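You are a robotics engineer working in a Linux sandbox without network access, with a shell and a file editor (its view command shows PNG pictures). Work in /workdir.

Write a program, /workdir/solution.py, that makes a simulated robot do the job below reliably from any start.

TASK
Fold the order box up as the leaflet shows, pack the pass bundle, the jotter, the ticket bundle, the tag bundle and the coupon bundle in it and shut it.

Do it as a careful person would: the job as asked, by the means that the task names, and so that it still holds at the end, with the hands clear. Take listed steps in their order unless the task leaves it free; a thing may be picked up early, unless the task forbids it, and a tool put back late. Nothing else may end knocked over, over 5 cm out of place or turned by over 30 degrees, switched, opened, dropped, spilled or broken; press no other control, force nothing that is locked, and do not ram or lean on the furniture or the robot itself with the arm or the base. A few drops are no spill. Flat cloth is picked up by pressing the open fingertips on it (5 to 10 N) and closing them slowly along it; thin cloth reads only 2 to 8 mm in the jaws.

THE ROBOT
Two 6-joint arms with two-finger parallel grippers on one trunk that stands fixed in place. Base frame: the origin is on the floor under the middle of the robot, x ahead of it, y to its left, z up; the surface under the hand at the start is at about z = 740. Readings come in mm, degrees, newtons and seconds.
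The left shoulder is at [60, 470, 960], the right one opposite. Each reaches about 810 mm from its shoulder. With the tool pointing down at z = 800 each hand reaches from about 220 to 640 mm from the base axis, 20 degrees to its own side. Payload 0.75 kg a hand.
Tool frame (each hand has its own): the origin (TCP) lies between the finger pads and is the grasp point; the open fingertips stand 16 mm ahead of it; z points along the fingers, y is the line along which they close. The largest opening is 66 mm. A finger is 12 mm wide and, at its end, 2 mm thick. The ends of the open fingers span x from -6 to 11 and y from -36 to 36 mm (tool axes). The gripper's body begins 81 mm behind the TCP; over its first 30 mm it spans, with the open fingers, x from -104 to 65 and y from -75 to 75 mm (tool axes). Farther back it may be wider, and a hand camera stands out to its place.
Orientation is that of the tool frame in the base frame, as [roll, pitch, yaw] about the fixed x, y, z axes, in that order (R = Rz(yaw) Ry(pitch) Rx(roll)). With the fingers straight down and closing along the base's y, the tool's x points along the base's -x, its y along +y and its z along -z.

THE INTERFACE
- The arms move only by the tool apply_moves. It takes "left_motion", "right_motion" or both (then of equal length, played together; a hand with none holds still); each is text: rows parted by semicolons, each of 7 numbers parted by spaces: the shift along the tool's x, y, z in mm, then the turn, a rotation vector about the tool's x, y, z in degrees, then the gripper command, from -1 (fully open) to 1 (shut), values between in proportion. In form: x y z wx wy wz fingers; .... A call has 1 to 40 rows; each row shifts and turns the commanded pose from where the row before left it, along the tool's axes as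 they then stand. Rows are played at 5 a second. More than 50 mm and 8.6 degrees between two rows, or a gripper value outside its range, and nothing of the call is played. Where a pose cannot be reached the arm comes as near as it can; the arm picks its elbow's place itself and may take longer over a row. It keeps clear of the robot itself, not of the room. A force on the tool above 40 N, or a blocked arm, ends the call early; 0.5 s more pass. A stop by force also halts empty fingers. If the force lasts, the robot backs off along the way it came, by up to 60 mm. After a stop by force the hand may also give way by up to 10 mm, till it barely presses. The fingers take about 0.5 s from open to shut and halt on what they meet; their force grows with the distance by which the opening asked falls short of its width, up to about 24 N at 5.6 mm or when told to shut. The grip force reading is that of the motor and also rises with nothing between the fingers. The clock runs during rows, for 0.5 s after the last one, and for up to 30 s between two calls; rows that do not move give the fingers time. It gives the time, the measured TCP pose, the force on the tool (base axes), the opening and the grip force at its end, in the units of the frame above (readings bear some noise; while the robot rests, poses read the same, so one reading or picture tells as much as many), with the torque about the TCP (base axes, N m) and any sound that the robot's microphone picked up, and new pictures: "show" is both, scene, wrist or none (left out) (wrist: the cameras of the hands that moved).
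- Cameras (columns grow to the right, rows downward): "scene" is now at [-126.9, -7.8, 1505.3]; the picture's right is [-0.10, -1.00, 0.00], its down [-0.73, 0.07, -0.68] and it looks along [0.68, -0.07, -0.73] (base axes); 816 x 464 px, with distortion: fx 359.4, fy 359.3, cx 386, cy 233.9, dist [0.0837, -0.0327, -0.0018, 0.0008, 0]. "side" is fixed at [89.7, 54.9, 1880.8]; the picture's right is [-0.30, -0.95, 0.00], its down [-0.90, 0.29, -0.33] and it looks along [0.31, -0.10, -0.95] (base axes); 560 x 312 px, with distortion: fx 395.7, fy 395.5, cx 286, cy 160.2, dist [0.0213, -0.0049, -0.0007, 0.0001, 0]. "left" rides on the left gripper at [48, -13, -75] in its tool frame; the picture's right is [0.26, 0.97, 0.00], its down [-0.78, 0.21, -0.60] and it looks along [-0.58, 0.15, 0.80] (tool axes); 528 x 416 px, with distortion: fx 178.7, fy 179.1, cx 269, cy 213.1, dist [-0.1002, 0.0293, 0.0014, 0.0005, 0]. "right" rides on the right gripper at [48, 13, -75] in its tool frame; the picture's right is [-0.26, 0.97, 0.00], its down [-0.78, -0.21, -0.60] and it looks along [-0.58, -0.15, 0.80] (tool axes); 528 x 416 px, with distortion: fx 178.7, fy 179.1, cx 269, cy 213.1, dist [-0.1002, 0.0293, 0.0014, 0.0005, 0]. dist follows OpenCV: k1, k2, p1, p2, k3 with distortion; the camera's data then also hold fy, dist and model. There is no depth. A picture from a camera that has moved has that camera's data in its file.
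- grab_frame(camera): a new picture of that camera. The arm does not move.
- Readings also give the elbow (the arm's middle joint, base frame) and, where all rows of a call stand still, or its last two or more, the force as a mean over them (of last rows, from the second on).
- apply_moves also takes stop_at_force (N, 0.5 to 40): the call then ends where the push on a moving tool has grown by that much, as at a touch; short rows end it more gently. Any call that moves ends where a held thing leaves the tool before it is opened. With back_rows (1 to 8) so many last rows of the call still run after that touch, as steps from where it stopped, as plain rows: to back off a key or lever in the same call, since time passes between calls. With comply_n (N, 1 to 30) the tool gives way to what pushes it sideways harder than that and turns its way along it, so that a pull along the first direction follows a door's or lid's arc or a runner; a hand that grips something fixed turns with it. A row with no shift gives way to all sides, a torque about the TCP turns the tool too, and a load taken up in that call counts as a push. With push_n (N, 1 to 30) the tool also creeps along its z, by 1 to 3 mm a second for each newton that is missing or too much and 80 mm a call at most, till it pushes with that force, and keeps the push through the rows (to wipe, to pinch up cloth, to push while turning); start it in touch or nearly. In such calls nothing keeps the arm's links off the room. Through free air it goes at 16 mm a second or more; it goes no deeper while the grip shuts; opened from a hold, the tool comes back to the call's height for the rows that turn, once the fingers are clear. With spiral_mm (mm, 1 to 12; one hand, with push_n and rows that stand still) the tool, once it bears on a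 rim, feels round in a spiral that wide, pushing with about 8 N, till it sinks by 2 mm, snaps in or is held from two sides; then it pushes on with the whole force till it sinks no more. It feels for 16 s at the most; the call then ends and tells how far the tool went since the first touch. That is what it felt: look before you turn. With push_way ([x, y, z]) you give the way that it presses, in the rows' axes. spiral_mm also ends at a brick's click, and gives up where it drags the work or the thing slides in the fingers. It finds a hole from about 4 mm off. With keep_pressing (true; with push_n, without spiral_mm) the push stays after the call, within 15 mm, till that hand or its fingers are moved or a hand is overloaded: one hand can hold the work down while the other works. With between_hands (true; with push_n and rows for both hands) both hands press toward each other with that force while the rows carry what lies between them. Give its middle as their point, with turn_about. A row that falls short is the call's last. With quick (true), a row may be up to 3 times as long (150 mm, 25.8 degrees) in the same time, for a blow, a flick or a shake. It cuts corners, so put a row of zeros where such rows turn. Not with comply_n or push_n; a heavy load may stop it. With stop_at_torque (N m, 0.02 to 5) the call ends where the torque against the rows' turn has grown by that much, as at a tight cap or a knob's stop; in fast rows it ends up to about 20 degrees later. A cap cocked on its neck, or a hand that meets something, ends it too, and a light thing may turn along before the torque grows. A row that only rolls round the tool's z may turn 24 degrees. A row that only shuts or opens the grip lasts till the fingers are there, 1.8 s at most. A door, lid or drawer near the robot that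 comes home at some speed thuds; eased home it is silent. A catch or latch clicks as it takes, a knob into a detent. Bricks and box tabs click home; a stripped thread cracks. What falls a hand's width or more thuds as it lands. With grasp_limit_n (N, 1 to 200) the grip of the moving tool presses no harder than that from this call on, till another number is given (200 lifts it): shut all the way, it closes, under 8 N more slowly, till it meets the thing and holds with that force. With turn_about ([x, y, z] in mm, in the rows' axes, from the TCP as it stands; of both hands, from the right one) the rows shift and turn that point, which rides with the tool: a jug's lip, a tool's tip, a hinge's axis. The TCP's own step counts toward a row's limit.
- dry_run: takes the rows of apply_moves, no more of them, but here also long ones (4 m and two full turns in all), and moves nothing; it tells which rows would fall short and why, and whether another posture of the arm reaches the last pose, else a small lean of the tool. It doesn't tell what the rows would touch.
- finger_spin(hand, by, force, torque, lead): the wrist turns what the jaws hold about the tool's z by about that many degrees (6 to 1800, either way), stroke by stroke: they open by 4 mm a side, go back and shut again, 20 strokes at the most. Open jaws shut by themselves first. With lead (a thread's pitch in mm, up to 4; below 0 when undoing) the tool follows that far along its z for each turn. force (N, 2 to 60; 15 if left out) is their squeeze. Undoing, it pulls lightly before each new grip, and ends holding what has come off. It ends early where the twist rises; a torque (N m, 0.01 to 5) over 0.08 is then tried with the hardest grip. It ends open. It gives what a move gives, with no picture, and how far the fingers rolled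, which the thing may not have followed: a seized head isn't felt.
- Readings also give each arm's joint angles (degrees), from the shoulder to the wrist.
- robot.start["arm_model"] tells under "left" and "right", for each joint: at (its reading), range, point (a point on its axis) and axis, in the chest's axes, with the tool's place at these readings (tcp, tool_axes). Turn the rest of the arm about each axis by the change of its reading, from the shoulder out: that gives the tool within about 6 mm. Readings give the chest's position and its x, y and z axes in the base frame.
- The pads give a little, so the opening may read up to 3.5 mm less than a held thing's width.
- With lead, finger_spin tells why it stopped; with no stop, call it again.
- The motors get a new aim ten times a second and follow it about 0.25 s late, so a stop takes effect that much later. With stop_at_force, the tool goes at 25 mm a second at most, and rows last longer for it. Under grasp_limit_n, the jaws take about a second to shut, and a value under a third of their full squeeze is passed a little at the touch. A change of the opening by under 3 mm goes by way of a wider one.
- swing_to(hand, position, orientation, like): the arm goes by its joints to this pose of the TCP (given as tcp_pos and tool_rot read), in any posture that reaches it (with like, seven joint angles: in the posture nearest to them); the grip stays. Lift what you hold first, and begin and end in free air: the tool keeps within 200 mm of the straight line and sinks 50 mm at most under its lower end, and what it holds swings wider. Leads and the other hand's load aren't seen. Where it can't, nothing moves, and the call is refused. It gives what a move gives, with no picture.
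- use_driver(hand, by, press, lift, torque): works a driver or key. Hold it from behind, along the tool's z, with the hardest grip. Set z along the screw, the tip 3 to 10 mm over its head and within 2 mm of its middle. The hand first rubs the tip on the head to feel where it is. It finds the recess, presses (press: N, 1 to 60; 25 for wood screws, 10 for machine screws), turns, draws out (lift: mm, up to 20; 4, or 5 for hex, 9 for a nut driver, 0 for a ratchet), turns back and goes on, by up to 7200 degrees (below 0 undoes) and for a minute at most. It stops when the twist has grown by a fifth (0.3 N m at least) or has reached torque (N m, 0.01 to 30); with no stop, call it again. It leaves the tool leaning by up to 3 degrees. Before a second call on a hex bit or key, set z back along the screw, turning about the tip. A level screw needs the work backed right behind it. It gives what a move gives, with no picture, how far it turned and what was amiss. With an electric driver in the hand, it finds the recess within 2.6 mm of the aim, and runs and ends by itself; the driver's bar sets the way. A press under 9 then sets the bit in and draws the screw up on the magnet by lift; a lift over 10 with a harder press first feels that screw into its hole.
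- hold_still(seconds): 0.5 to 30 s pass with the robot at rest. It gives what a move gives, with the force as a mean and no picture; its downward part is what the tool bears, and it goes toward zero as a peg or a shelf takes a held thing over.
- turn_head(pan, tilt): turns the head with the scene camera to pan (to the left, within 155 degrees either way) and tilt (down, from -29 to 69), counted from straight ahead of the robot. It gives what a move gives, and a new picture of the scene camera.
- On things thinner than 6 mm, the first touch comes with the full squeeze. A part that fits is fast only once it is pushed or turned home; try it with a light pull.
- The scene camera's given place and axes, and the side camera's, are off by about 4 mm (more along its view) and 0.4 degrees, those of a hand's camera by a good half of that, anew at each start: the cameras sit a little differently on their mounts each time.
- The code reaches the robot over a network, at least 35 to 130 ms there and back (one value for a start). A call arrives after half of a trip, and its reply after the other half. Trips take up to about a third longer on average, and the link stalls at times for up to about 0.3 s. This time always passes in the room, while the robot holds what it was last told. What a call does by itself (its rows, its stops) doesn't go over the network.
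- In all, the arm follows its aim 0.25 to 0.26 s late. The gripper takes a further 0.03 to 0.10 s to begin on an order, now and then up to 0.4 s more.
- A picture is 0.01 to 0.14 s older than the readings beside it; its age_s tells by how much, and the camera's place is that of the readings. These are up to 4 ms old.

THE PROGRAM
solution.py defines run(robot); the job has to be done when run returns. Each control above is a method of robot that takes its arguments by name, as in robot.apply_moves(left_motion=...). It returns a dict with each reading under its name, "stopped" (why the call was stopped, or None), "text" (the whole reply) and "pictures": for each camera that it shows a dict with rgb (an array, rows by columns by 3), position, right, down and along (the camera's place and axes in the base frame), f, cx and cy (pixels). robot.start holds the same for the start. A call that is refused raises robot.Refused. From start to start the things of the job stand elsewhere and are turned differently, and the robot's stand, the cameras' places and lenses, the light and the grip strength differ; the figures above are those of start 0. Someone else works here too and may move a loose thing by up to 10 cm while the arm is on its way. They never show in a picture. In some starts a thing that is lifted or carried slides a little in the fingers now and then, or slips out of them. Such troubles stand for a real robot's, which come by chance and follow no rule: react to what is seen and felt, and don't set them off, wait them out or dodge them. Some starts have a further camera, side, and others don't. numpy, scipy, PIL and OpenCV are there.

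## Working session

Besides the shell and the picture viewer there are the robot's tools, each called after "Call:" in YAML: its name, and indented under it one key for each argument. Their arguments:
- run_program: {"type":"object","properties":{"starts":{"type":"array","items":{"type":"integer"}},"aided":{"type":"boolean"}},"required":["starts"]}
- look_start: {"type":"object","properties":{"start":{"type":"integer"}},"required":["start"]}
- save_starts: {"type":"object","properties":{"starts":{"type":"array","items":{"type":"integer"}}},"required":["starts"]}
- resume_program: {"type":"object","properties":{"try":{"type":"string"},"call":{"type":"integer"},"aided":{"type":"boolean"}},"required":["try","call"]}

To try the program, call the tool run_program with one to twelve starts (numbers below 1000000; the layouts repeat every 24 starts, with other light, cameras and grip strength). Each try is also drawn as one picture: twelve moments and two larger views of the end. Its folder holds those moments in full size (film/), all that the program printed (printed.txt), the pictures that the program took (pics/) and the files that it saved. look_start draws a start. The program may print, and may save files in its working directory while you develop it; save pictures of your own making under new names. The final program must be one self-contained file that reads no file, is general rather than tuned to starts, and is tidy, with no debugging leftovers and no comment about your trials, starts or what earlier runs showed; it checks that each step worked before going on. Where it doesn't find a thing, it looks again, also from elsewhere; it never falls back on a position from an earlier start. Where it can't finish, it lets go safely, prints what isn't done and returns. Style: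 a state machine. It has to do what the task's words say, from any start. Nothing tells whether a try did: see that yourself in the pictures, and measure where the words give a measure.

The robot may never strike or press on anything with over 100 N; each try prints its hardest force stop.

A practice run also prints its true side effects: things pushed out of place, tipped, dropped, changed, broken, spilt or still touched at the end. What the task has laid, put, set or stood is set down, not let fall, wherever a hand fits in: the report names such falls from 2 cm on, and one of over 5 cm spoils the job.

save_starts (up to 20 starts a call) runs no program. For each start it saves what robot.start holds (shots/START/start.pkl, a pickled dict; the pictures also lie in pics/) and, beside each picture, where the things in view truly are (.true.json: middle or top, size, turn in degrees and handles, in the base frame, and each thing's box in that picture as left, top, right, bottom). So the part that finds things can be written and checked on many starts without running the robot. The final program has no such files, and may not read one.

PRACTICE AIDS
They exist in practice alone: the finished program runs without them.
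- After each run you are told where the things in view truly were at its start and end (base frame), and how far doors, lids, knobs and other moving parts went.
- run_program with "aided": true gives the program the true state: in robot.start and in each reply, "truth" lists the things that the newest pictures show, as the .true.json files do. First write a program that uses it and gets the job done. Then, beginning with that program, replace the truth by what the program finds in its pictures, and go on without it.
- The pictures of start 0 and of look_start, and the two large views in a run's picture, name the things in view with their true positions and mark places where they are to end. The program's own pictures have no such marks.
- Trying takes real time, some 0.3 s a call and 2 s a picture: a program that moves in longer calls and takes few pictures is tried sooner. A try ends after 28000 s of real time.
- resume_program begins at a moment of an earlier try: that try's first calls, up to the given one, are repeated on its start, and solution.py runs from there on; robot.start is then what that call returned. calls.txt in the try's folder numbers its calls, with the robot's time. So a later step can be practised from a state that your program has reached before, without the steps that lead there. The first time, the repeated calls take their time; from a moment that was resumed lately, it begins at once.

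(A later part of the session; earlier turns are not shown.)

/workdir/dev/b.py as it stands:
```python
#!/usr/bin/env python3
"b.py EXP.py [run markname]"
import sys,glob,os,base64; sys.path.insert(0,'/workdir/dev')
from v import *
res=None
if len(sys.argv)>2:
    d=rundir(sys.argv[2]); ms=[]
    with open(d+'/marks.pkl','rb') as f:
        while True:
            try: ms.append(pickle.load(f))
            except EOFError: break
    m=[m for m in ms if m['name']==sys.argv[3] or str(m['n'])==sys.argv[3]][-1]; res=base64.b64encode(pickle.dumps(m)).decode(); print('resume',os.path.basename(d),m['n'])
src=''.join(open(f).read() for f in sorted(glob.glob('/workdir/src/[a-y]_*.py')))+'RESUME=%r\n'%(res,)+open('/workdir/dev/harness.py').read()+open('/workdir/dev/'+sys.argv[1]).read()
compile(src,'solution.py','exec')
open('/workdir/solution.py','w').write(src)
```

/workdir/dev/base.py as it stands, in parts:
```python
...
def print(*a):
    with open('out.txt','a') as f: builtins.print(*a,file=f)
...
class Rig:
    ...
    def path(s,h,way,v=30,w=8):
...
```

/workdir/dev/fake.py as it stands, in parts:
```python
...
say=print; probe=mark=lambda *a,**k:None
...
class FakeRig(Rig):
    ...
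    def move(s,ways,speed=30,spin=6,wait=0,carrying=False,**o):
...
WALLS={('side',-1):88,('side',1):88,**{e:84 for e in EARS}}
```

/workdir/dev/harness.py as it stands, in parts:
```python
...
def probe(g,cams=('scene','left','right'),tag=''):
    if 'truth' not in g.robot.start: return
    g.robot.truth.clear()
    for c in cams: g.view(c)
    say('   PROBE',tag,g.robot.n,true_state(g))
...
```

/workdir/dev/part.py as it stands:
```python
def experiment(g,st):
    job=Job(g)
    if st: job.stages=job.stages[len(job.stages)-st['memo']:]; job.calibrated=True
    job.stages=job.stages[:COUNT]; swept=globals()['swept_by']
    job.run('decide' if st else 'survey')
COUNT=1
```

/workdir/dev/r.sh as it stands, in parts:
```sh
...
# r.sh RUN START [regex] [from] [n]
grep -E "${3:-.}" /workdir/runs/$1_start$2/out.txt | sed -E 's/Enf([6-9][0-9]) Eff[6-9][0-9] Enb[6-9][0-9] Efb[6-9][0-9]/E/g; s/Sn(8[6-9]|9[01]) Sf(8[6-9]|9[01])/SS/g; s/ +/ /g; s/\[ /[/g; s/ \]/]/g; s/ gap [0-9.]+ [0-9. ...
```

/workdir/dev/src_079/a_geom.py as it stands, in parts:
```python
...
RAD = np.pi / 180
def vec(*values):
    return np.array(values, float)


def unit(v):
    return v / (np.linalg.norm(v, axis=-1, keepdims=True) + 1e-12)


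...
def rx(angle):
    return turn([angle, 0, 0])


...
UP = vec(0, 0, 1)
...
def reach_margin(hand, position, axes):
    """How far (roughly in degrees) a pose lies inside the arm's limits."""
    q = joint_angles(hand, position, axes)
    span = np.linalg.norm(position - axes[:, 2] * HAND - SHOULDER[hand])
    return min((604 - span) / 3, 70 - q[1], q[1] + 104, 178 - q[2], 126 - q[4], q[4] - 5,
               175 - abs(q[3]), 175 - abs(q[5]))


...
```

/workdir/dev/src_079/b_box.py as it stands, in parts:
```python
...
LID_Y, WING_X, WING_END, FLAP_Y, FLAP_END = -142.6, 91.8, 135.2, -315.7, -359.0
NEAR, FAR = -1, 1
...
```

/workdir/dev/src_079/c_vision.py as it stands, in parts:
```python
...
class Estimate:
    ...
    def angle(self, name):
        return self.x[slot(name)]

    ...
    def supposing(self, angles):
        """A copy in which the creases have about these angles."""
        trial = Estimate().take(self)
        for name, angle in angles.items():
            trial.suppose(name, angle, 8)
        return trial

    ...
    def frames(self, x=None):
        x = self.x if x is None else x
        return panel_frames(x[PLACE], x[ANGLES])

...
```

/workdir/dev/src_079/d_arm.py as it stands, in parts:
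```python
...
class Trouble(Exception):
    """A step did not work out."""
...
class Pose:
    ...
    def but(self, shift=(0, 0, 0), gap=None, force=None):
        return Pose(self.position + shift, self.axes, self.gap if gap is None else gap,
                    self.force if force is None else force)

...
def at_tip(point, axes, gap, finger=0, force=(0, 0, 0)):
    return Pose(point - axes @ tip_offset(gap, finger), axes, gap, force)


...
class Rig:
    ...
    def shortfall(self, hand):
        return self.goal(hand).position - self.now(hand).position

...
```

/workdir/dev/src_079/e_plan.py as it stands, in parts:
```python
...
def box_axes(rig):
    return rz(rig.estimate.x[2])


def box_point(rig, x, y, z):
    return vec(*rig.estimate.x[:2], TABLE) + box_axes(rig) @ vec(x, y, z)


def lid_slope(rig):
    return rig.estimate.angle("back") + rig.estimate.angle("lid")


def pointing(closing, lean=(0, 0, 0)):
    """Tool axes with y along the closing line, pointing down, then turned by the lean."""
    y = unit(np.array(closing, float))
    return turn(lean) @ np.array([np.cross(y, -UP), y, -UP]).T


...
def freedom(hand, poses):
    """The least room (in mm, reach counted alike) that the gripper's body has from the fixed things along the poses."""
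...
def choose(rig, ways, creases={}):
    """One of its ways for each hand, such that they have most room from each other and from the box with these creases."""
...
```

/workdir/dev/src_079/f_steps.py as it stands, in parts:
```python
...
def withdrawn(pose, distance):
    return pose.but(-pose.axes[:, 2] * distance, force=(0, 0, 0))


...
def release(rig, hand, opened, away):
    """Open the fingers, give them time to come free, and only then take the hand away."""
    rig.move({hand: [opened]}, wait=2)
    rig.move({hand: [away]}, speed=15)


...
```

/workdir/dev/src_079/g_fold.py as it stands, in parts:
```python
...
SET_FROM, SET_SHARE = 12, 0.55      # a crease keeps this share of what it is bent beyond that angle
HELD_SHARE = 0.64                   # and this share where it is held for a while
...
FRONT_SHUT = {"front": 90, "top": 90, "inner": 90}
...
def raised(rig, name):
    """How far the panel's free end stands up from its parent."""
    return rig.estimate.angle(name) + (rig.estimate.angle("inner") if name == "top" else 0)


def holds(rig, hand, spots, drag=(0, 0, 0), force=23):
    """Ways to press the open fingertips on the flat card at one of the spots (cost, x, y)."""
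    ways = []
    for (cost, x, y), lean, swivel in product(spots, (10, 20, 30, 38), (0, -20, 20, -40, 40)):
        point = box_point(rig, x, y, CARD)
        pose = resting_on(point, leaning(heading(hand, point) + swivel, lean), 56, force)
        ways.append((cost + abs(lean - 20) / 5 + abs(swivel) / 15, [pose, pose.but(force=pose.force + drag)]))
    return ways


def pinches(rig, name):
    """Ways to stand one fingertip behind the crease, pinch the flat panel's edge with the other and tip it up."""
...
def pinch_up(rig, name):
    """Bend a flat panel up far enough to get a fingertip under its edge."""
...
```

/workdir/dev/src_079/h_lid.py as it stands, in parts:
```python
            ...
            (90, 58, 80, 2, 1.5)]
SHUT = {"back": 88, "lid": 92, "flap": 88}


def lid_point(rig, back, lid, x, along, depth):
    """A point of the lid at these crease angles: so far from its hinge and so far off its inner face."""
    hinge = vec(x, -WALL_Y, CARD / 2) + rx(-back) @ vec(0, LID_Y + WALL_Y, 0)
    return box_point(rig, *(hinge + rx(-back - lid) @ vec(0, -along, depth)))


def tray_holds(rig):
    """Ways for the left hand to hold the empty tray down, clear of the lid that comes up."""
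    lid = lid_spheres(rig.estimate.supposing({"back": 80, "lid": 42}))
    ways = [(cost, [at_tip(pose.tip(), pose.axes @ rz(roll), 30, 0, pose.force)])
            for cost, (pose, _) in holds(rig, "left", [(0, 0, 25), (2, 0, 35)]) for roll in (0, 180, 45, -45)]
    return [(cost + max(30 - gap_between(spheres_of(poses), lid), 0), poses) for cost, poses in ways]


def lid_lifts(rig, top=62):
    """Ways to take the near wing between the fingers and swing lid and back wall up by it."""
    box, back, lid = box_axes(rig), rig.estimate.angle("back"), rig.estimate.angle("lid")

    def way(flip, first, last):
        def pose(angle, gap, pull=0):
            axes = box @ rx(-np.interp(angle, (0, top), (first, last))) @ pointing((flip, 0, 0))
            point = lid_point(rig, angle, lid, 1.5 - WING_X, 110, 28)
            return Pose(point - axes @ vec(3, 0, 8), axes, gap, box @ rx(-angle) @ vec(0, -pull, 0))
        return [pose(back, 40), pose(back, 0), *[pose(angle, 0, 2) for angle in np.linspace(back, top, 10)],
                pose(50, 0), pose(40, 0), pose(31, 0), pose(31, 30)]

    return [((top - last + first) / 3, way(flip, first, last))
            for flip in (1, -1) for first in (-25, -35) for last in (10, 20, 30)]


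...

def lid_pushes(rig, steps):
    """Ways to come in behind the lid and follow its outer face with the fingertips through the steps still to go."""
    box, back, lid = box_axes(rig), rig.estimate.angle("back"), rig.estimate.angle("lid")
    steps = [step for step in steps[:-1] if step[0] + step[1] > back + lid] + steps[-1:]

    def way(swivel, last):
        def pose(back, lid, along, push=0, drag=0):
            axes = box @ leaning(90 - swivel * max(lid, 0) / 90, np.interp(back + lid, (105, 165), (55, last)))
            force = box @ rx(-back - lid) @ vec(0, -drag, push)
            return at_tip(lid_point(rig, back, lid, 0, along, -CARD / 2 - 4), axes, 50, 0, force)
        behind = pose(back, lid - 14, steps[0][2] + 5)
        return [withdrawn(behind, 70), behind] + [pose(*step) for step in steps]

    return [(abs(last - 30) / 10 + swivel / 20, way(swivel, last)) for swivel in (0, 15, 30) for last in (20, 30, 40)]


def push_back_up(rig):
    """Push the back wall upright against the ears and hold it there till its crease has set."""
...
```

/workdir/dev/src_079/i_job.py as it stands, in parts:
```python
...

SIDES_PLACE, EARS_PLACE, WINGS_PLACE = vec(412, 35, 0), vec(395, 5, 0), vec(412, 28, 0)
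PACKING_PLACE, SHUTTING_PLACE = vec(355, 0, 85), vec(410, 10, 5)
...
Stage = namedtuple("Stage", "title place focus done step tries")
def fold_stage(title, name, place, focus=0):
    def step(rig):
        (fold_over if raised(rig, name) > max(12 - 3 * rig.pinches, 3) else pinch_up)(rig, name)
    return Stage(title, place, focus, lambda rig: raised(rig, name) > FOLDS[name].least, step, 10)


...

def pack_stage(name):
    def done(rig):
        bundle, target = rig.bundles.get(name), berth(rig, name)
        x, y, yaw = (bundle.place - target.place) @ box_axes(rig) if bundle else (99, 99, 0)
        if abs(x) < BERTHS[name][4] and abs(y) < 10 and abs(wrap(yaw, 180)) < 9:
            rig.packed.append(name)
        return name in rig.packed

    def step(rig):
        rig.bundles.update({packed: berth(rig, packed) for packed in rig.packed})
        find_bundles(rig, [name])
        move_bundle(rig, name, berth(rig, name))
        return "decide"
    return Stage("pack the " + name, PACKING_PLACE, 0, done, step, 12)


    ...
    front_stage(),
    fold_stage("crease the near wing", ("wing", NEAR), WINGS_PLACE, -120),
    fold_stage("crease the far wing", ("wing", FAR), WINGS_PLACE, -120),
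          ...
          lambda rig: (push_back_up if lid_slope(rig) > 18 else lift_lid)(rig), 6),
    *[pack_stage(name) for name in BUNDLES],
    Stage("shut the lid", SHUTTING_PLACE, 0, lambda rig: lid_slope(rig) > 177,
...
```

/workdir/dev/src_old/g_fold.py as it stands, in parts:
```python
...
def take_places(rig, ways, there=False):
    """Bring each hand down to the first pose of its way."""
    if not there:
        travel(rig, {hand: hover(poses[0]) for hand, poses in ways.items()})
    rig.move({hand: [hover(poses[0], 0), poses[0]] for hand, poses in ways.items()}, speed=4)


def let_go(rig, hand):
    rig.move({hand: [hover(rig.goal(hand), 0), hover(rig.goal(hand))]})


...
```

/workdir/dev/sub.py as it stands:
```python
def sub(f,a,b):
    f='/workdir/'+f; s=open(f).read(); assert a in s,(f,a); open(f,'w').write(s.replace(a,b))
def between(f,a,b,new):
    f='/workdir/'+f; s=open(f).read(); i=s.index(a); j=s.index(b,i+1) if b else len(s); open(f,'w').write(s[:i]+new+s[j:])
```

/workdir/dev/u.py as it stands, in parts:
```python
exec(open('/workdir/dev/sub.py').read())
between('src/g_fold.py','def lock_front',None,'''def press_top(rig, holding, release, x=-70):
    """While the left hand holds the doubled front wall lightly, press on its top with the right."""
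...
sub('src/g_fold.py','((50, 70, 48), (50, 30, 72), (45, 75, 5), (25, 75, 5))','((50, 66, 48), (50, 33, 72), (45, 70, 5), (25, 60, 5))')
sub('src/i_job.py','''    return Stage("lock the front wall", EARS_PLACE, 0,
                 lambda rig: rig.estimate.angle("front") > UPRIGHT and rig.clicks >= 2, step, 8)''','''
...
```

View /workdir/pics/m.png

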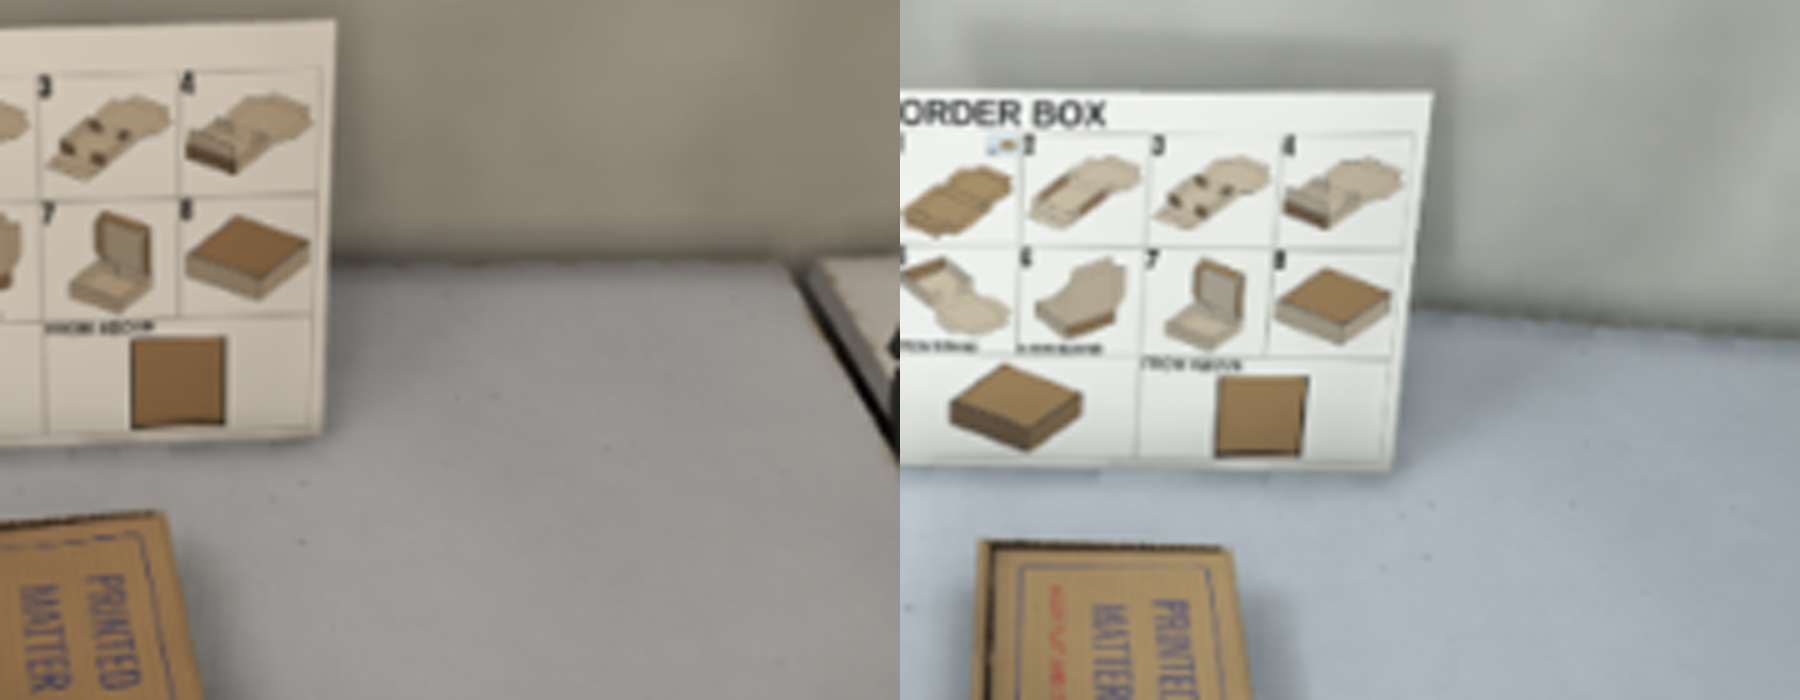

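```bash
cd /workdir && cat dev/v.py dev/sub.py dev/l.py; sed -n 1,40p dev/fake.py; grep -h "MARK" runs/078_start58/out.txt | cut -c1-170; for s in 58 59 60 61 62 63 64 65 66 67 68 69; do grep -h "MARK lock\|MARK raise the back" runs/078_start$s/out.txt | sed -E 's/Sn.*Efb[0-9]+//' | cut -c1-120 | tr '\n' '|'; echo; done
```

```text
import json,pickle,glob,sys,time
from PIL import Image
for _f in ('a_geom','b_box','c_vision','c_wbundles'): exec(compile(open('/workdir/src/%s.py'%_f).read(),_f,'exec'))
np.set_printoptions(precision=1,suppress=True,linewidth=200)
def truth(s):
    th={}
    for c in ['scene','left','right','side']:
        try: d=json.load(open(f'/workdir/shots/{s}/pics/000_{c}.true.json'))
        except Exception as e: continue
        for t in d['things']: th[t['name']]=t
    return th
def rundir(n):
    if str(n).isdigit(): return sorted(glob.glob(f'/workdir/runs/{int(n):03d}_*'))[0]
    if ':' in n: a,b=n.split(':'); return f'/workdir/runs/{int(a):03d}_start{b}'
    return n
def loadlog(n):
    out={}
    with open(rundir(n)+'/log.pkl','rb') as f:
        while True:
            try: d=pickle.load(f); out[d['n']]=d
            except EOFError: break
    return out
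def logview(n,d,cam):
    c=dict(d['cams'][cam]); c['rgb']=np.array(Image.open(rundir(n)+'/c%03d_%s.png'%(d['n'],cam)).convert('RGB')); return View(cam,c,d)
def startview(s,cam):
    st=pickle.load(open('/workdir/shots/%d/start.pkl'%s,'rb')); return View(cam,st['pictures'][cam],st)
def overlay(E,v,k=2):
    im=cv2.resize(v.rgb,None,fx=k,fy=k,interpolation=cv2.INTER_CUBIC)
    pn,loc,px,ac=E.outline(v,E.x,np.zeros(6),3); off,f=E.edge_offsets(v,px,ac,3)
    for p,o,g in zip(px,off,f): cv2.circle(im,tuple(int(a*k+k/2) for a in p),1,(0,255,0) if g and abs(o)<1.5 else (255,0,0),-1)
    return im
def sub(f,a,b):
    f='/workdir/'+f; s=open(f).read(); assert a in s,(f,a); open(f,'w').write(s.replace(a,b))
def between(f,a,b,new):
    f='/workdir/'+f; s=open(f).read(); i=s.index(a); j=s.index(b,i+1) if b else len(s); open(f,'w').write(s[:i]+new+s[j:])
#!/usr/bin/env python3
"l.py RUN from to : logged calls in the box frame"
import sys,glob,pickle
exec(''.join(open(f).read() for f in sorted(glob.glob('/workdir/src/[a-e]_*.py'))))
np.set_printoptions(precision=1,suppress=True,linewidth=200)
d0=sorted(glob.glob('/workdir/runs/%03d_*%s'%(int(sys.argv[1].split(':')[0]),(sys.argv[1].split(':')+[''])[1])))[0]
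f=open(d0+'/log.pkl','rb'); E=Estimate(); last={}
while True:
    try: d=pickle.load(f)
    except EOFError: break
    show=int(sys.argv[2])<=d['n']<=int(sys.argv[3]); E.x=d['x']; B=rz(E.x[2]); o=vec(*E.x[:2],TABLE)
    if d['cams'] and show:
        t=d.get('truth'); th={x['name']:x for x in (t['things'] if isinstance(t,dict) else t)} if t else {}; b=th.get('order box')
        print(d['n'],list(d['cams']),b and (b['centre'],wrap(b['yaw']+180),b['tilt']),{n[10:].replace('right','near').replace('left','far'):x['now'] for n,x in th.items() if 'now' in x and abs(x['now'])>0.3 and abs(x['now']-89.5)>1})
    for h in HANDS:
        go=d['goal'][h]
        if go and show and not d['cams'] and (h not in last or abs(last[h]['position']-go['position']).max()+abs(last[h]['gap']-go['gap'])+abs(last[h]['force']-go['force']).max()>0):
            p,R,_=E.arm(h,joint_angles(h,*read_pose(d,h)))
            print(d['n'],'t%.0f'%d['t'],h[0],'tip',(p+R@tip_offset(0,0)-o)@B,'err',(p-go['position'])@B,'z',R[:,2]@B,'F',np.array(d[h+'_wrist_force'])@B,'gap',d[h+'_finger_gap'],'/%.0f'%go['gap'],d[h+'_grip_force'],(d['stopped'] or '')[:60],' '.join(l for l in d['text'].split('\n') if 'heard' in l))
        last[h]=go
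import glob,sys,pickle
exec(''.join(open(f).read() for f in sorted(glob.glob('/workdir/src/[a-y]_*.py'))))
np.set_printoptions(precision=1,suppress=True,linewidth=200)
say=print; probe=mark=lambda *a,**k:None
confirm_box=lambda rig:None
class FakeRig(Rig):
    def __init__(s,place,angles):
        class R: start={}; Refused=KeyError
        super().__init__(R); s.estimate.x[PLACE]=place
        for n,a in angles.items(): s.estimate.x[slot(n)]=a
        for h in HANDS: s.arms[h].restart(rest_pose(h)); s.arms[h].adrift=False
        s.reply={h+k:v for h in HANDS for k,v in (('_finger_gap',3),('_grip_force',0),('_wrist_force',0))}; s.worst=99; s.near=999
    def now(s,h): return s.goal(h)
    def move(s,ways,speed=30,spin=6,wait=0,carrying=False,**o):
        routes={h:s.arms[h].route(p,speed,spin) for h,p in ways.items()}
        for h,r in routes.items():
            m=[reach_margin(h,p.position,p.axes) for p in r]; k=int(np.argmin(m))
            if m[k]<3: print('   TIGHT',h,round(m[k],1),r[k].tip(),joint_angles(h,r[k].position,r[k].axes),sys._getframe(1).f_code.co_name)
            s.worst=min(s.worst,m[k])
        for h,r in routes.items():
            fn=sys._getframe(1).f_code.co_name
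            if lid_slope(s)>8 and fn in('travel','put_bundle','take_bundle'):
                e=card_room(h,r,lid_spheres(s.estimate)); s.room=min(getattr(s,'room',99),e); f=freedom(h,r)
                if e<15 or f<0: print('   ROOM',h,round(e),round(f),fn,sys._getframe(1).f_lineno,end=' ')
        for k in range(max(map(len,routes.values()))):
            for h,r in routes.items(): s.arms[h].goal=r[min(k,len(r)-1)]
            s.near=min(s.near,gap_between(*[spheres_of([s.goal(h)]) for h in HANDS]))
WALLS={('side',-1):88,('side',1):88,**{e:84 for e in EARS}}
== MARK cal call 38 t 53.9 (427 63 -24.6)  
== MARK raise the near side wall call 140 t 230.8 (414 36 -2.4) Sn91 Enf-31 Enb-29 
== MARK raise the far side wall call 234 t 405.4 (409 43 1.5) Sn91 Sf89 Enf-31 Eff-17 Enb-29 Efb-16 
== MARK turn in ear 1 call 258 t 453.9 (400 8 0.3) Sn90 Sf89 Enf80 Eff-17 Enb-29 Efb-16 
== MARK turn in ear 2 call 272 t 487.5 (401 6 0.1) Sn90 Sf90 Enf80 Eff86 Enb-29 Efb-16 
== MARK turn in ear 3 call 286 t 525.1 (402 5 0.2) Sn89 Sf90 Enf80 Eff86 Enb81 Efb-16 
== MARK turn in ear 4 call 300 t 558.8 (402 4 -0.2) Sn89 Sf90 Enf80 Eff86 Enb81 Efb83 
== MARK crease the front wall's top call 323 t 603.7 (404 -1 -0.6) T78 Sn89 Sf90 Enf80 Eff86 Enb81 Efb83 
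== MARK lock the front wall call 363 t 683.8 (408 -3 -1.4) F90 T90 I90 Sn89 Sf90 Enf80 Eff86 Enb81 Efb83 
== MARK crease the near wing call 396 t 741.0 (414 32 -1.1) F90 T90 I90 Sn89 Sf90 Wn97 Enf80 Eff86 Enb81 Efb83 
== MARK crease the far wing call 420 t 788.7 (413 32 -3.0) F90 T90 I90 Sn89 Sf90 Wn97 Wf95 Enf80 Eff86 Enb81 Efb83 
== MARK crease the lid's flap call 444 t 832.0 (416 35 -2.9) F90 T90 I90 P54 Sn89 Sf90 Wn97 Wf95 Enf80 Eff86 Enb81 Efb83 
== MARK raise the back wall call 483 t 937.0 (417 32 -3.0) F90 T90 I90 B38 L10 P54 Sn89 Sf90 Wn97 Wf95 Enf80 Eff86 Enb81 Efb83 
== MARK pack the pass bundle call 513 t 995.8 (358 1 84.2) F90 T90 I90 B38 L10 P54 Sn89 Sf90 Wn97 Wf95 Enf80 Eff86 Enb81 Efb83 
== MARK pack the jotter call 528 t 1021.4 (358 1 84.2) F90 T90 I90 B38 L10 P54 Sn89 Sf90 Wn97 Wf95 Enf80 Eff86 Enb81 Efb83 
== MARK pack the ticket bundle call 543 t 1047.1 (358 1 84.2) F90 T90 I90 B38 L10 P54 Sn89 Sf90 Wn97 Wf95 Enf80 Eff86 Enb81 Efb83 
== MARK pack the tag bundle call 558 t 1071.3 (358 1 84.2) F90 T90 I90 B38 L10 P54 Sn89 Sf90 Wn97 Wf95 Enf80 Eff86 Enb81 Efb83 
== MARK pack the coupon bundle call 573 t 1095.8 (358 1 84.2) F90 T90 I90 B38 L10 P54 Sn89 Sf90 Wn97 Wf95 Enf80 Eff86 Enb81 Efb83 
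== MARK shut the lid call 604 t 1168.4 (412 9 5.5) F90 T90 I90 B87 L90 P86 Sn89 Sf90 Wn97 Wf95 Enf80 Eff86 Enb81 Efb83 
== MARK lock the front wall call 363 t 683.8 (408 -3 -1.4) F90 T90 I90  |== MARK raise the back wall call 483 t 937.0 (417 32 -3.0) F90 T90 I90 B38 L10 P54  |
== MARK lock the front wall call 324 t 604.5 (400 5 2.1) F90 T90 I90  |== MARK raise the back wall call 440 t 841.1 (414 33 -2.0) F90 T90 I90 B36 L9 P54  |
== MARK lock the front wall call 270 t 507.1 (408 11 -0.9) F90 T90 I90  |== MARK raise the back wall call 388 t 760.9 (414 36 -1.8) F90 T90 I90 B37 L10 P53  |
== MARK lock the front wall call 271 t 524.9 (405 1 0.7) F90 T90 I90  |== MARK raise the back wall call 404 t 796.4 (419 29 -2.9) F90 T90 I90 B37 L8 P56  |
== MARK lock the front wall call 260 t 511.5 (394 1 0.0) F90 T90 I90  |== MARK raise the back wall call 378 t 769.1 (412 27 -1.4) F90 T90 I90 B37 L7 P54  |
== MARK lock the front wall call 281 t 534.5 (395 3 0.8) F90 T90 I90  |== MARK raise the back wall call 430 t 854.1 (410 32 -2.5) F90 T90 I90 B38 L9 P55  |
== MARK lock the front wall call 275 t 522.5 (398 4 -0.5) F90 T90 I90  |== MARK raise the back wall call 393 t 782.8 (417 29 -2.2) F90 T90 I90 B38 L8 P56  |
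== MARK lock the front wall call 304 t 576.6 (398 4 0.2) F90 T90 I90  |== MARK raise the back wall call 434 t 851.6 (415 28 -3.5) F90 T90 I90 B37 L8 P55  |
== MARK lock the front wall call 299 t 554.4 (397 -3 -0.0) F90 T90 I90  |== MARK raise the back wall call 406 t 779.6 (417 39 -1.7) F90 T90 I90 B37 L8 P54  |
== MARK lock the front wall call 282 t 539.6 (404 0 1.6) F90 T90 I90  |== MARK raise the back wall call 387 t 765.9 (410 33 0.1) F90 T90 I90 B38 L9 P54  |
== MARK lock the front wall call 333 t 611.9 (391 -1 1.8) F90 T90 I90  |== MARK raise the back wall call 472 t 895.9 (414 28 -0.0) F90 T90 I90 B38 L7 P55  |
== MARK lock the front wall call 322 t 605.8 (398 -8 -0.4) F90 T90 I90  |== MARK raise the back wall call 438 t 843.5 (413 30 -3.1) F90 T90 I90 B38 L9 P58  |
```

```bash
cd /workdir && cat > dev/t22.py <<'EOF'
exec(open('/workdir/dev/fake.py').read())
def on_card(rig,name,creases,spot,way,flip,gap):
    axes,origin=rig.estimate.supposing(creases).frames()[name]
    y,z=flip*UP,unit(vec(*way,0))
    return at_tip(origin+axes@(*spot,0),axes@np.array([np.cross(y,z),y,z]).T,gap)
for place in ((395,5,0),(380,20,0),(380,50,0),(380,20,-12),(380,20,12),(365,30,0)):
    g=FakeRig(place,{**WALLS,**FRONT_SHUT,'back':38,'lid':9})
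    out=[]
    for s in (-1,1):
      for pitch in (15,25,35):
        best=[]
        for flip,(B,L) in product((1,-1),((38,9),(48,15),(58,22))):
            f=lambda c,gap=0:on_card(g,('wing',s),c,(s*(WING_X+28),LID_Y-130),(-s*np.sin(pitch*RAD),np.cos(pitch*RAD)),flip,gap)
            a=f({},30)
            ps=[withdrawn(a,50),a]+[f({'back':B,'lid':L,('wing',s):w}) for w in np.linspace(0,152,12)]
            best.append((round(min(reach_margin('right',p.position,p.axes) for p in ps)),round(freedom('right',ps)),flip,B))
        out.append((s,pitch,max(best)))
    print(place,out)
    out=[]
    for flip,(B,L) in product((1,-1),((38,9),(30,3),(48,15))):
        f=lambda c,gap=0:on_card(g,'flap',c,(0,FLAP_Y-10),(0,1),flip,gap)
        a=f({},30); ps=[withdrawn(a,50),a]+[f({'back':B,'lid':L,'flap':w}) for w in np.linspace(0,95,12)]
        out.append((round(min(reach_margin('right',p.position,p.axes) for p in ps)),round(freedom('right',ps)),flip,B))
    print('   flap',out)
EOF
python3 dev/t22.py
```

```text
(395, 5, 0) [(-1, 15, (18, 45, -1, 58)), (-1, 25, (5, 7, -1, 58)), (-1, 35, (13, 28, -1, 58)), (1, 15, (12, 27, 1, 38)), (1, 25, (7, 12, 1, 38)), (1, 35, (-5, -60, -1, 38))]
   flap [(15, 37, 1, 38), (36, 98, 1, 30), (-9, -92, 1, 48), (0, -27, -1, 38), (-5, -61, -1, 30), (-8, -88, -1, 48)]
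(380, 20, 0) [(-1, 15, (15, 35, -1, 58)), (-1, 25, (0, -24, -1, 58)), (-1, 35, (15, 22, -1, 48)), (1, 15, (14, 32, 1, 38)), (1, 25, (11, 24, 1, 38)), (1, 35, (-2, -42, 1, 38))]
   flap [(14, 33, 1, 38), (35, 95, 1, 30), (-11, -114, 1, 48), (1, -14, -1, 38), (-2, -40, -1, 30), (-11, -109, -1, 48)]
(380, 50, 0) [(-1, 15, (11, 24, -1, 58)), (-1, 25, (0, -23, -1, 58)), (-1, 35, (20, 22, -1, 48)), (1, 15, (19, 49, 1, 38)), (1, 25, (9, 18, 1, 38)), (1, 35, (-3, -50, -1, 38))]
   flap [(9, 18, 1, 38), (31, 84, 1, 30), (-18, -171, 1, 48), (-3, -49, -1, 38), (2, -6, -1, 30), (-19, -175, -1, 48)]
(380, 20, -12) [(-1, 15, (5, 7, -1, 58)), (-1, 25, (22, 28, -1, 58)), (-1, 35, (25, 21, -1, 48)), (1, 15, (32, 87, 1, 48)), (1, 25, (20, 52, 1, 48)), (1, 35, (12, 26, 1, 38))]
   flap [(10, 20, 1, 38), (31, 84, 1, 30), (-19, -177, 1, 48), (2, -8, -1, 38), (-5, -62, -1, 30), (-19, -173, -1, 48)]
(380, 20, 12) [(-1, 15, (30, 71, -1, 58)), (-1, 25, (20, 50, -1, 58)), (-1, 35, (10, 21, -1, 58)), (1, 15, (-3, -51, 1, 38)), (1, 25, (-15, -148, -1, 38)), (1, 35, (-28, -252, -1, 48))]
   flap [(19, 49, 1, 38), (33, 91, 1, 30), (-2, -38, 1, 48), (-1, -35, -1, 38), (-2, -40, -1, 30), (-1, -33, -1, 48)]
(365, 30, 0) [(-1, 15, (12, 26, -1, 58)), (-1, 25, (-1, -28, -1, 58)), (-1, 35, (16, 21, -1, 48)), (1, 15, (16, 39, 1, 48)), (1, 25, (13, 30, 1, 38)), (1, 35, (2, -9, 1, 38))]
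   flap [(13, 31, 1, 38), (34, 94, 1, 30), (-13, -125, 1, 48), (0, -26, -1, 38), (0, -24, -1, 30), (-12, -120, -1, 48)]
```

```bash
cd /workdir && python3 - <<'EOF'
import sys; sys.path.insert(0,'dev')
from sub import *
between('src/h_lid.py','def lid_lifts(','def lid_pushes(','''def astride(rig, name, creases, spot, direction, flip, gap):
    """The fingers astride a panel at these crease angles; their spot and direction are those in its flat drawing."""
    axes, origin = rig.estimate.supposing(creases).frames()[name]
    y, z = flip * UP, unit(vec(*direction, 0))
    return at_tip(origin + axes @ vec(*spot, 0), axes @ np.array([np.cross(y, z), y, z]).T, gap)


def check_card(rig, hand, what):
    say("  card", what, rig.reply[hand + "_finger_gap"], rig.reply[hand + "_grip_force"], rig.shortfall(hand) @ box_axes(rig))
    if rig.reply[hand + "_finger_gap"] < 0.8:
        raise Trouble("the fingers do not hold the " + what)


def lid_lifts(rig):
    """Ways to get a finger under the flap's edge, take the flap and swing lid and back wall up by it."""
    box = box_axes(rig)

    def way(flip, x):
        def scoop(y, z, lean):
            axes = box @ rx(lean) @ pointing((0, flip, 0))
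            return at_tip(box_point(rig, x, FLAP_END + y, z), axes, 56, -flip)

        def grip(back, lid, flap, gap=0, pull=0):
            pose = astride(rig, "flap", dict(zip(SHUT, (back, lid, flap))), (x, FLAP_END + 24), (0, 1), flip, gap)
            return pose.but(force=-pull * pose.axes[:, 2])
        return [scoop(-7, 2, 33), scoop(7, 2, 33), scoop(15, 14, 40), scoop(26, 40, 48), grip(12, 10, 18, 12), grip(12, 10, 18),
                *[grip(back, 14, 10, pull=2) for back in np.linspace(20, 58, 6)],
                grip(40, 10, 10), grip(22, 8, 10), grip(22, 8, 10, 36)]

    return [(abs(x) / 10, way(flip, x)) for flip in (1, -1) for x in (0, 30, -30)]


def lift_lid(rig):
    """Bend the back wall up far enough to get the fingertips under the lid."""
    ways = choose(rig, {"right": lid_lifts(rig), "left": tray_holds(rig)})
    poses = ways["right"]
    take_places(rig, ways, {"right": 25, "left": 25})
    rig.outcomes = [dict(zip(SHUT, angles)) for angles in ((20, 8, 10), (5, 15, 15), (0, 0, 20), (0, 0, 5))]
    rig.pinches = 0
    rig.move({"right": poses[1:4]}, speed=5)
    probe(rig, ("scene",), "scooped")
    rig.move({"right": poses[4:6]}, speed=8, wait=2)
    probe(rig, ("scene",), "gripped")
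    check_card(rig, "right", "flap")
    rig.move({"right": poses[6:-3]}, speed=10, wait=20)
    probe(rig, ("scene",), "lid lifted")
    rig.move({"right": poses[-3:-1]}, speed=10)
    release(rig, "right", poses[-1], withdrawn(poses[-1], 60))
    let_go(rig, "left")


def rim_turns(rig, name, peak):
    """Ways to take a wing or the flap of the raised lid between the fingers and turn it about its crease."""
    rim = RIMS[name]
    back, lid, start = (rig.estimate.angle(crease) for crease in ("back", "lid", name))

    def way(flip, pitch, rise):
        def pose(angle, rise=0, gap=0):
            creases = {"back": back + rise * 0.6, "lid": lid + rise * 0.4, name: angle}
            return astride(rig, name, creases, rim.spot, (np.sin(pitch * RAD), np.cos(pitch * RAD)), flip, gap)
        first = pose(start, 0, 36)
        return [withdrawn(first, 45), first, pose(start), *[pose(angle, rise) for angle in np.linspace(start, peak, 20)],
                pose((peak + rim.aim) / 2, rise), pose(rim.aim), pose(rim.aim, 0, 26)]

    return [(abs(pitch - rim.pitches[0]) / 2 + abs(rise) / 5, way(flip, pitch, rise))
            for flip in (1, -1) for pitch in rim.pitches for rise in rim.rises]


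def turn_rim(rig, name):
    """Turn a wing or the flap in beyond its angle and hold it there till the crease has set."""
    aim, start = RIMS[name].aim, rig.estimate.angle(name)
    peak = SET_FROM + aim / HELD_SHARE
    if start > 0.8 * aim:
        peak = min(rig.peaks.get(name, peak) + (aim - start) / HELD_SHARE, 165)
    ways = choose(rig, {"right": rim_turns(rig, name, peak), "left": tray_holds(rig)})
    _, first, grip, *turning, halfway, home, opened = ways["right"]
    take_places(rig, ways, {"right": 10, "left": 25})
    slope = {crease: rig.estimate.angle(crease) for crease in ("back", "lid")}
    rig.outcomes = [{name: angle, **slope} for angle in (aim, aim * 0.65, aim * 0.3, start)]
    rig.move({"right": [first, grip]}, speed=6, wait=2)
    check_card(rig, "right", "lid's rim")
    probe(rig, ("scene", "left"), "rim gripped")
    rig.move({"right": turning}, spin=7, wait=30)
    probe(rig, ("scene", "left"), "rim turned to %d" % peak)
    check_card(rig, "right", "lid's rim")
    rig.peaks[name] = peak
    rig.move({"right": [halfway, home]}, spin=7)
    release(rig, "right", opened, withdrawn(opened, 55))
    let_go(rig, "left")


''')
sub('src/h_lid.py','''SHUT = {"back": 88, "lid": 92, "flap": 88}
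''','''SHUT = {"back": 88, "lid": 92, "flap": 88}

# A rim of the lid: where the fingertips take it, how they may be pitched and the lid tipped meanwhile, and its angle.
Rim = namedtuple("Rim", "spot pitches rises aim least")
RIMS = {
    ("wing", NEAR): Rim((-WING_X - 28, LID_Y - 128), (25, 20, 30), (0, 12, 24), 90, 82),
    ("wing", FAR): Rim((WING_X + 28, LID_Y - 128), (-25, -20, -30), (0, 12, 24), 90, 82),
    "flap": Rim((0, FLAP_Y - 12), (0, 15, -15), (0, -6, -12), 55, 42),
}
''')
sub('src/i_job.py','''        (fold_over if raised(rig, name) > max(12 - 3 * rig.pinches, 3) else pinch_up)(rig, name)''','''        (fold_over if edge_is_up(rig, name) else pinch_up)(rig, name)''')
sub('src/g_fold.py','''def holds(rig''','''def edge_is_up(rig, name):
    """Whether to try a fingertip under the panel's edge; the more often it has been pinched, the less will do."""
    return raised(rig, name) > max(12 - 3 * rig.pinches, 3)


def holds(rig''')
between('src/i_job.py','''    fold_stage("crease the near wing"''','''    *[pack_stage''','''    back_stage(),
    rim_stage("turn in the near wing", ("wing", NEAR)),
    rim_stage("turn in the far wing", ("wing", FAR)),
    rim_stage("turn in the lid's flap", "flap"),
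''')
sub('src/i_job.py','''def pack_stage(''','''def back_stage():
    def step(rig):
        if lid_slope(rig) > 18:
            push_back_up(rig)
        elif edge_is_up(rig, "flap"):
            lift_lid(rig)
        else:
            pinch_up(rig, "flap")
    return Stage("raise the back wall", LID_PLACE, -100, lambda rig: rig.estimate.angle("back") > 34, step, 14)


def rim_stage(title, name):
    return Stage(title, LID_PLACE, -100, lambda rig: rig.estimate.angle(name) > RIMS[name].least,
                 lambda rig: turn_rim(rig, name), 6)


def pack_stage(''')
sub('src/i_job.py','WINGS_PLACE = vec(412, 35, 0), vec(395, 5, 0), vec(412, 28, 0)','LID_PLACE = vec(412, 35, 0), vec(395, 5, 0), vec(385, 12, -8)')
EOF
cat > dev/t23.py <<'EOF'
exec(open('/workdir/dev/fake.py').read())
for place in ((385,12,-8),(398,0,-4),(372,25,-12),(398,25,-12),(372,0,-4)):
    print(place)
    g=FakeRig(place,{**WALLS,**FRONT_SHUT})
    choose(g,{'right':pinches(g,'flap')})
    g=FakeRig(place,{**WALLS,**FRONT_SHUT,'flap':10}); lift_lid(g); print(' lift',round(g.worst),round(g.near))
    g=FakeRig(place,{**WALLS,**FRONT_SHUT,'flap':10,'back':20,'lid':8}); push_back_up(g); print(' push',round(g.worst),round(g.near))
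    for n in RIMS:
        g=FakeRig(place,{**WALLS,**FRONT_SHUT,'flap':10,'back':38,'lid':9}); turn_rim(g,n); print(' ',n,round(g.worst),round(g.near))
EOF
python3 dev/t23.py | grep -v card
```

```text
(385, 12, -8)
  choose {'right': 20}
  choose 87 197
 lift 26 197
  choose 87 71
 push 14 71
  choose 80 94
  ('wing', -1) 19 93
  choose 71 124
  ('wing', 1) 9 124
  choose 85 104
  flap 9 104
(398, 0, -4)
  choose {'right': 20}
  choose 87 197
 lift 23 197
  choose 87 71
 push 22 71
  choose 80 95
  ('wing', -1) 9 95
  choose 69 162
  ('wing', 1) 10 162
  choose 87 104
  flap 12 104
(372, 25, -12)
  choose {'right': 20}
  choose 86 197
 lift 24 197
  choose 75 71
 push 6 71
  choose 79 92
  ('wing', -1) 25 92
  choose 79 110
  ('wing', 1) 9 110
  choose 84 119
  flap 16 119
(398, 25, -12)
  choose {'right': 20}
  choose 86 197
 lift 25 197
  choose 86 71
 push 11 71
  choose 78 91
  ('wing', -1) 25 91
  choose 70 124
  ('wing', 1) 8 124
  choose 83 120
  flap 14 120
(372, 0, -4)
  choose {'right': 20}
  choose 87 197
 lift 26 197
  choose 87 71
 push 17 71
  choose 80 96
  ('wing', -1) 13 95
  choose 72 122
  ('wing', 1) 9 122
  choose 87 104
  flap 13 104
```

```bash
cd /workdir && sed -i 's/^COUNT=.*/COUNT=4/' dev/part.py && python3 dev/b.py part.py 78:58 363
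```

```text
resume 078_start58 363
```

Call:
resume_program:
  try: "078_start58"
  call: 363
  aided: true

```text
start 58: the program ran to its end; ended at 1042 s after 230 calls; force stops 0; side effects: none; picture: runs/080_start58/film.png
truly, at the start (base frame, mm): order box middle [430.0, 64.0, 741.0], turned 155.0 degrees; pass bundle middle [371.0, 379.0, 748.0], turned 158.0 degrees; order box inside top [429.0, 62.0, 743.0], turned 155.0 degrees; jotter middle [592.0, 468.0, 748.0], turned -93.0 degrees; ticket bundle middle [301.0, -394.0, 748.0], turned -92.0 degrees; tag bundle middle [417.0, -356.0, 748.0], turned 109.0 degrees; coupon bundle middle [580.0, -182.0, 748.0], turned 176.0 degrees; order box right side middle [319.0, 115.0, 741.0], turned to 0.0 degrees (shut 90.0, open 0.0); order box right front ear middle [368.0, 221.0, 741.0], turned to -0.0 degrees (shut 90.0, open 0.0); order box lid middle [334.0, -145.0, 741.0], turned to 0.0 degrees (shut 90.0, open 0.0); order box back wall middle [381.0, -43.0, 741.0], turned to -0.0 degrees (shut 90.0, open 0.0); order box right lid wing middle [231.0, -101.0, 741.0], turned to 0.0 degrees (shut 90.0, open 0.0); order box right back ear middle [270.0, 8.0, 741.0], turned to 0.0 degrees (shut 90.0, open 0.0); order box left lid wing middle [435.0, -194.0, 741.0], turned to 0.0 degrees (shut 90.0, open 0.0); order box front wall middle [479.0, 170.0, 741.0], turned to -0.0 degrees (shut 90.0, open 0.0); order box lid flap middle [289.0, -242.0, 741.0], turned to 0.0 degrees (shut 90.0, open 0.0)
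truly, at the end (base frame, mm): order box middle [388.0, 10.0, 742.0], turned 172.0 degrees; pass bundle middle [371.0, 379.0, 748.0], turned 158.0 degrees; order box inside top [388.0, 8.0, 743.0], turned 172.0 degrees; jotter middle [592.0, 468.0, 748.0], turned -93.0 degrees; ticket bundle middle [335.0, -430.0, 748.0], turned -172.0 degrees; tag bundle middle [450.0, -429.0, 748.0], turned -175.0 degrees; coupon bundle middle [571.0, -350.0, 748.0], turned -167.0 degrees; order box lid flap middle [348.0, -267.0, 890.0], turned to -42.0 degrees (shut 90.0, open 0.0); order box lid middle [360.0, -184.0, 831.0], turned to 6.7 degrees (shut 90.0, open 0.0); order box left lid wing middle [455.0, -186.0, 848.0], turned to 85.4 degrees (shut 90.0, open 0.0); order box right lid wing middle [270.0, -160.0, 848.0], turned to 86.8 degrees (shut 90.0, open 0.0); order box wall top middle [401.0, 98.0, 792.0], turned to 94.9 degrees (shut 90.0, open 0.0); order box right front ear middle [334.0, 107.0, 767.0], turned to 89.6 degrees (shut 90.0, open 0.0); order box front wall middle [401.0, 101.0, 767.0], turned to 89.5 degrees (shut 90.0, open 0.0); order box back wall middle [372.0, -101.0, 757.0], turned to 36.3 degrees (shut 90.0, open 0.0); order box inner wall middle [400.0, 94.0, 767.0], turned to 84.2 degrees (shut 90.0, open 0.0)
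truly, parts that move: order box right side turns from 90 (shut) to 0 (open) degrees: 0 at the start, 0 to 155.5 on the way, 89.8 at the end; order box right front ear turns from 90 (shut) to 0 (open) degrees: -0 at the start, -59.4 to 145.9 on the way, 89.6 at the end; order box lid turns from 90 (shut) to 0 (open) degrees: 0 at the start, -0.2 to 21.2 on the way, 6.7 at the end; order box back wall turns from 90 (shut) to 0 (open) degrees: -0 at the start, -0.1 to 90.5 on the way, 36.3 at the end; order box right lid wing turns from 90 (shut) to 0 (open) degrees: 0 at the start, 0 to 147.8 on the way, 86.8 at the end; order box right back ear turns from 90 (shut) to 0 (open) degrees: 0 at the start, -59.4 to 140.3 on the way, 85.6 at the end; order box left lid wing turns from 90 (shut) to 0 (open) degrees: 0 at the start, -0.3 to 145.1 on the way, 85.4 at the end; order box front wall turns from 90 (shut) to 0 (open) degrees: -0 at the start, -0.2 to 90.5 on the way, 89.5 at the end
Not done: turn in the lid's flap | last trouble: the box is not to be seen as it should be
```

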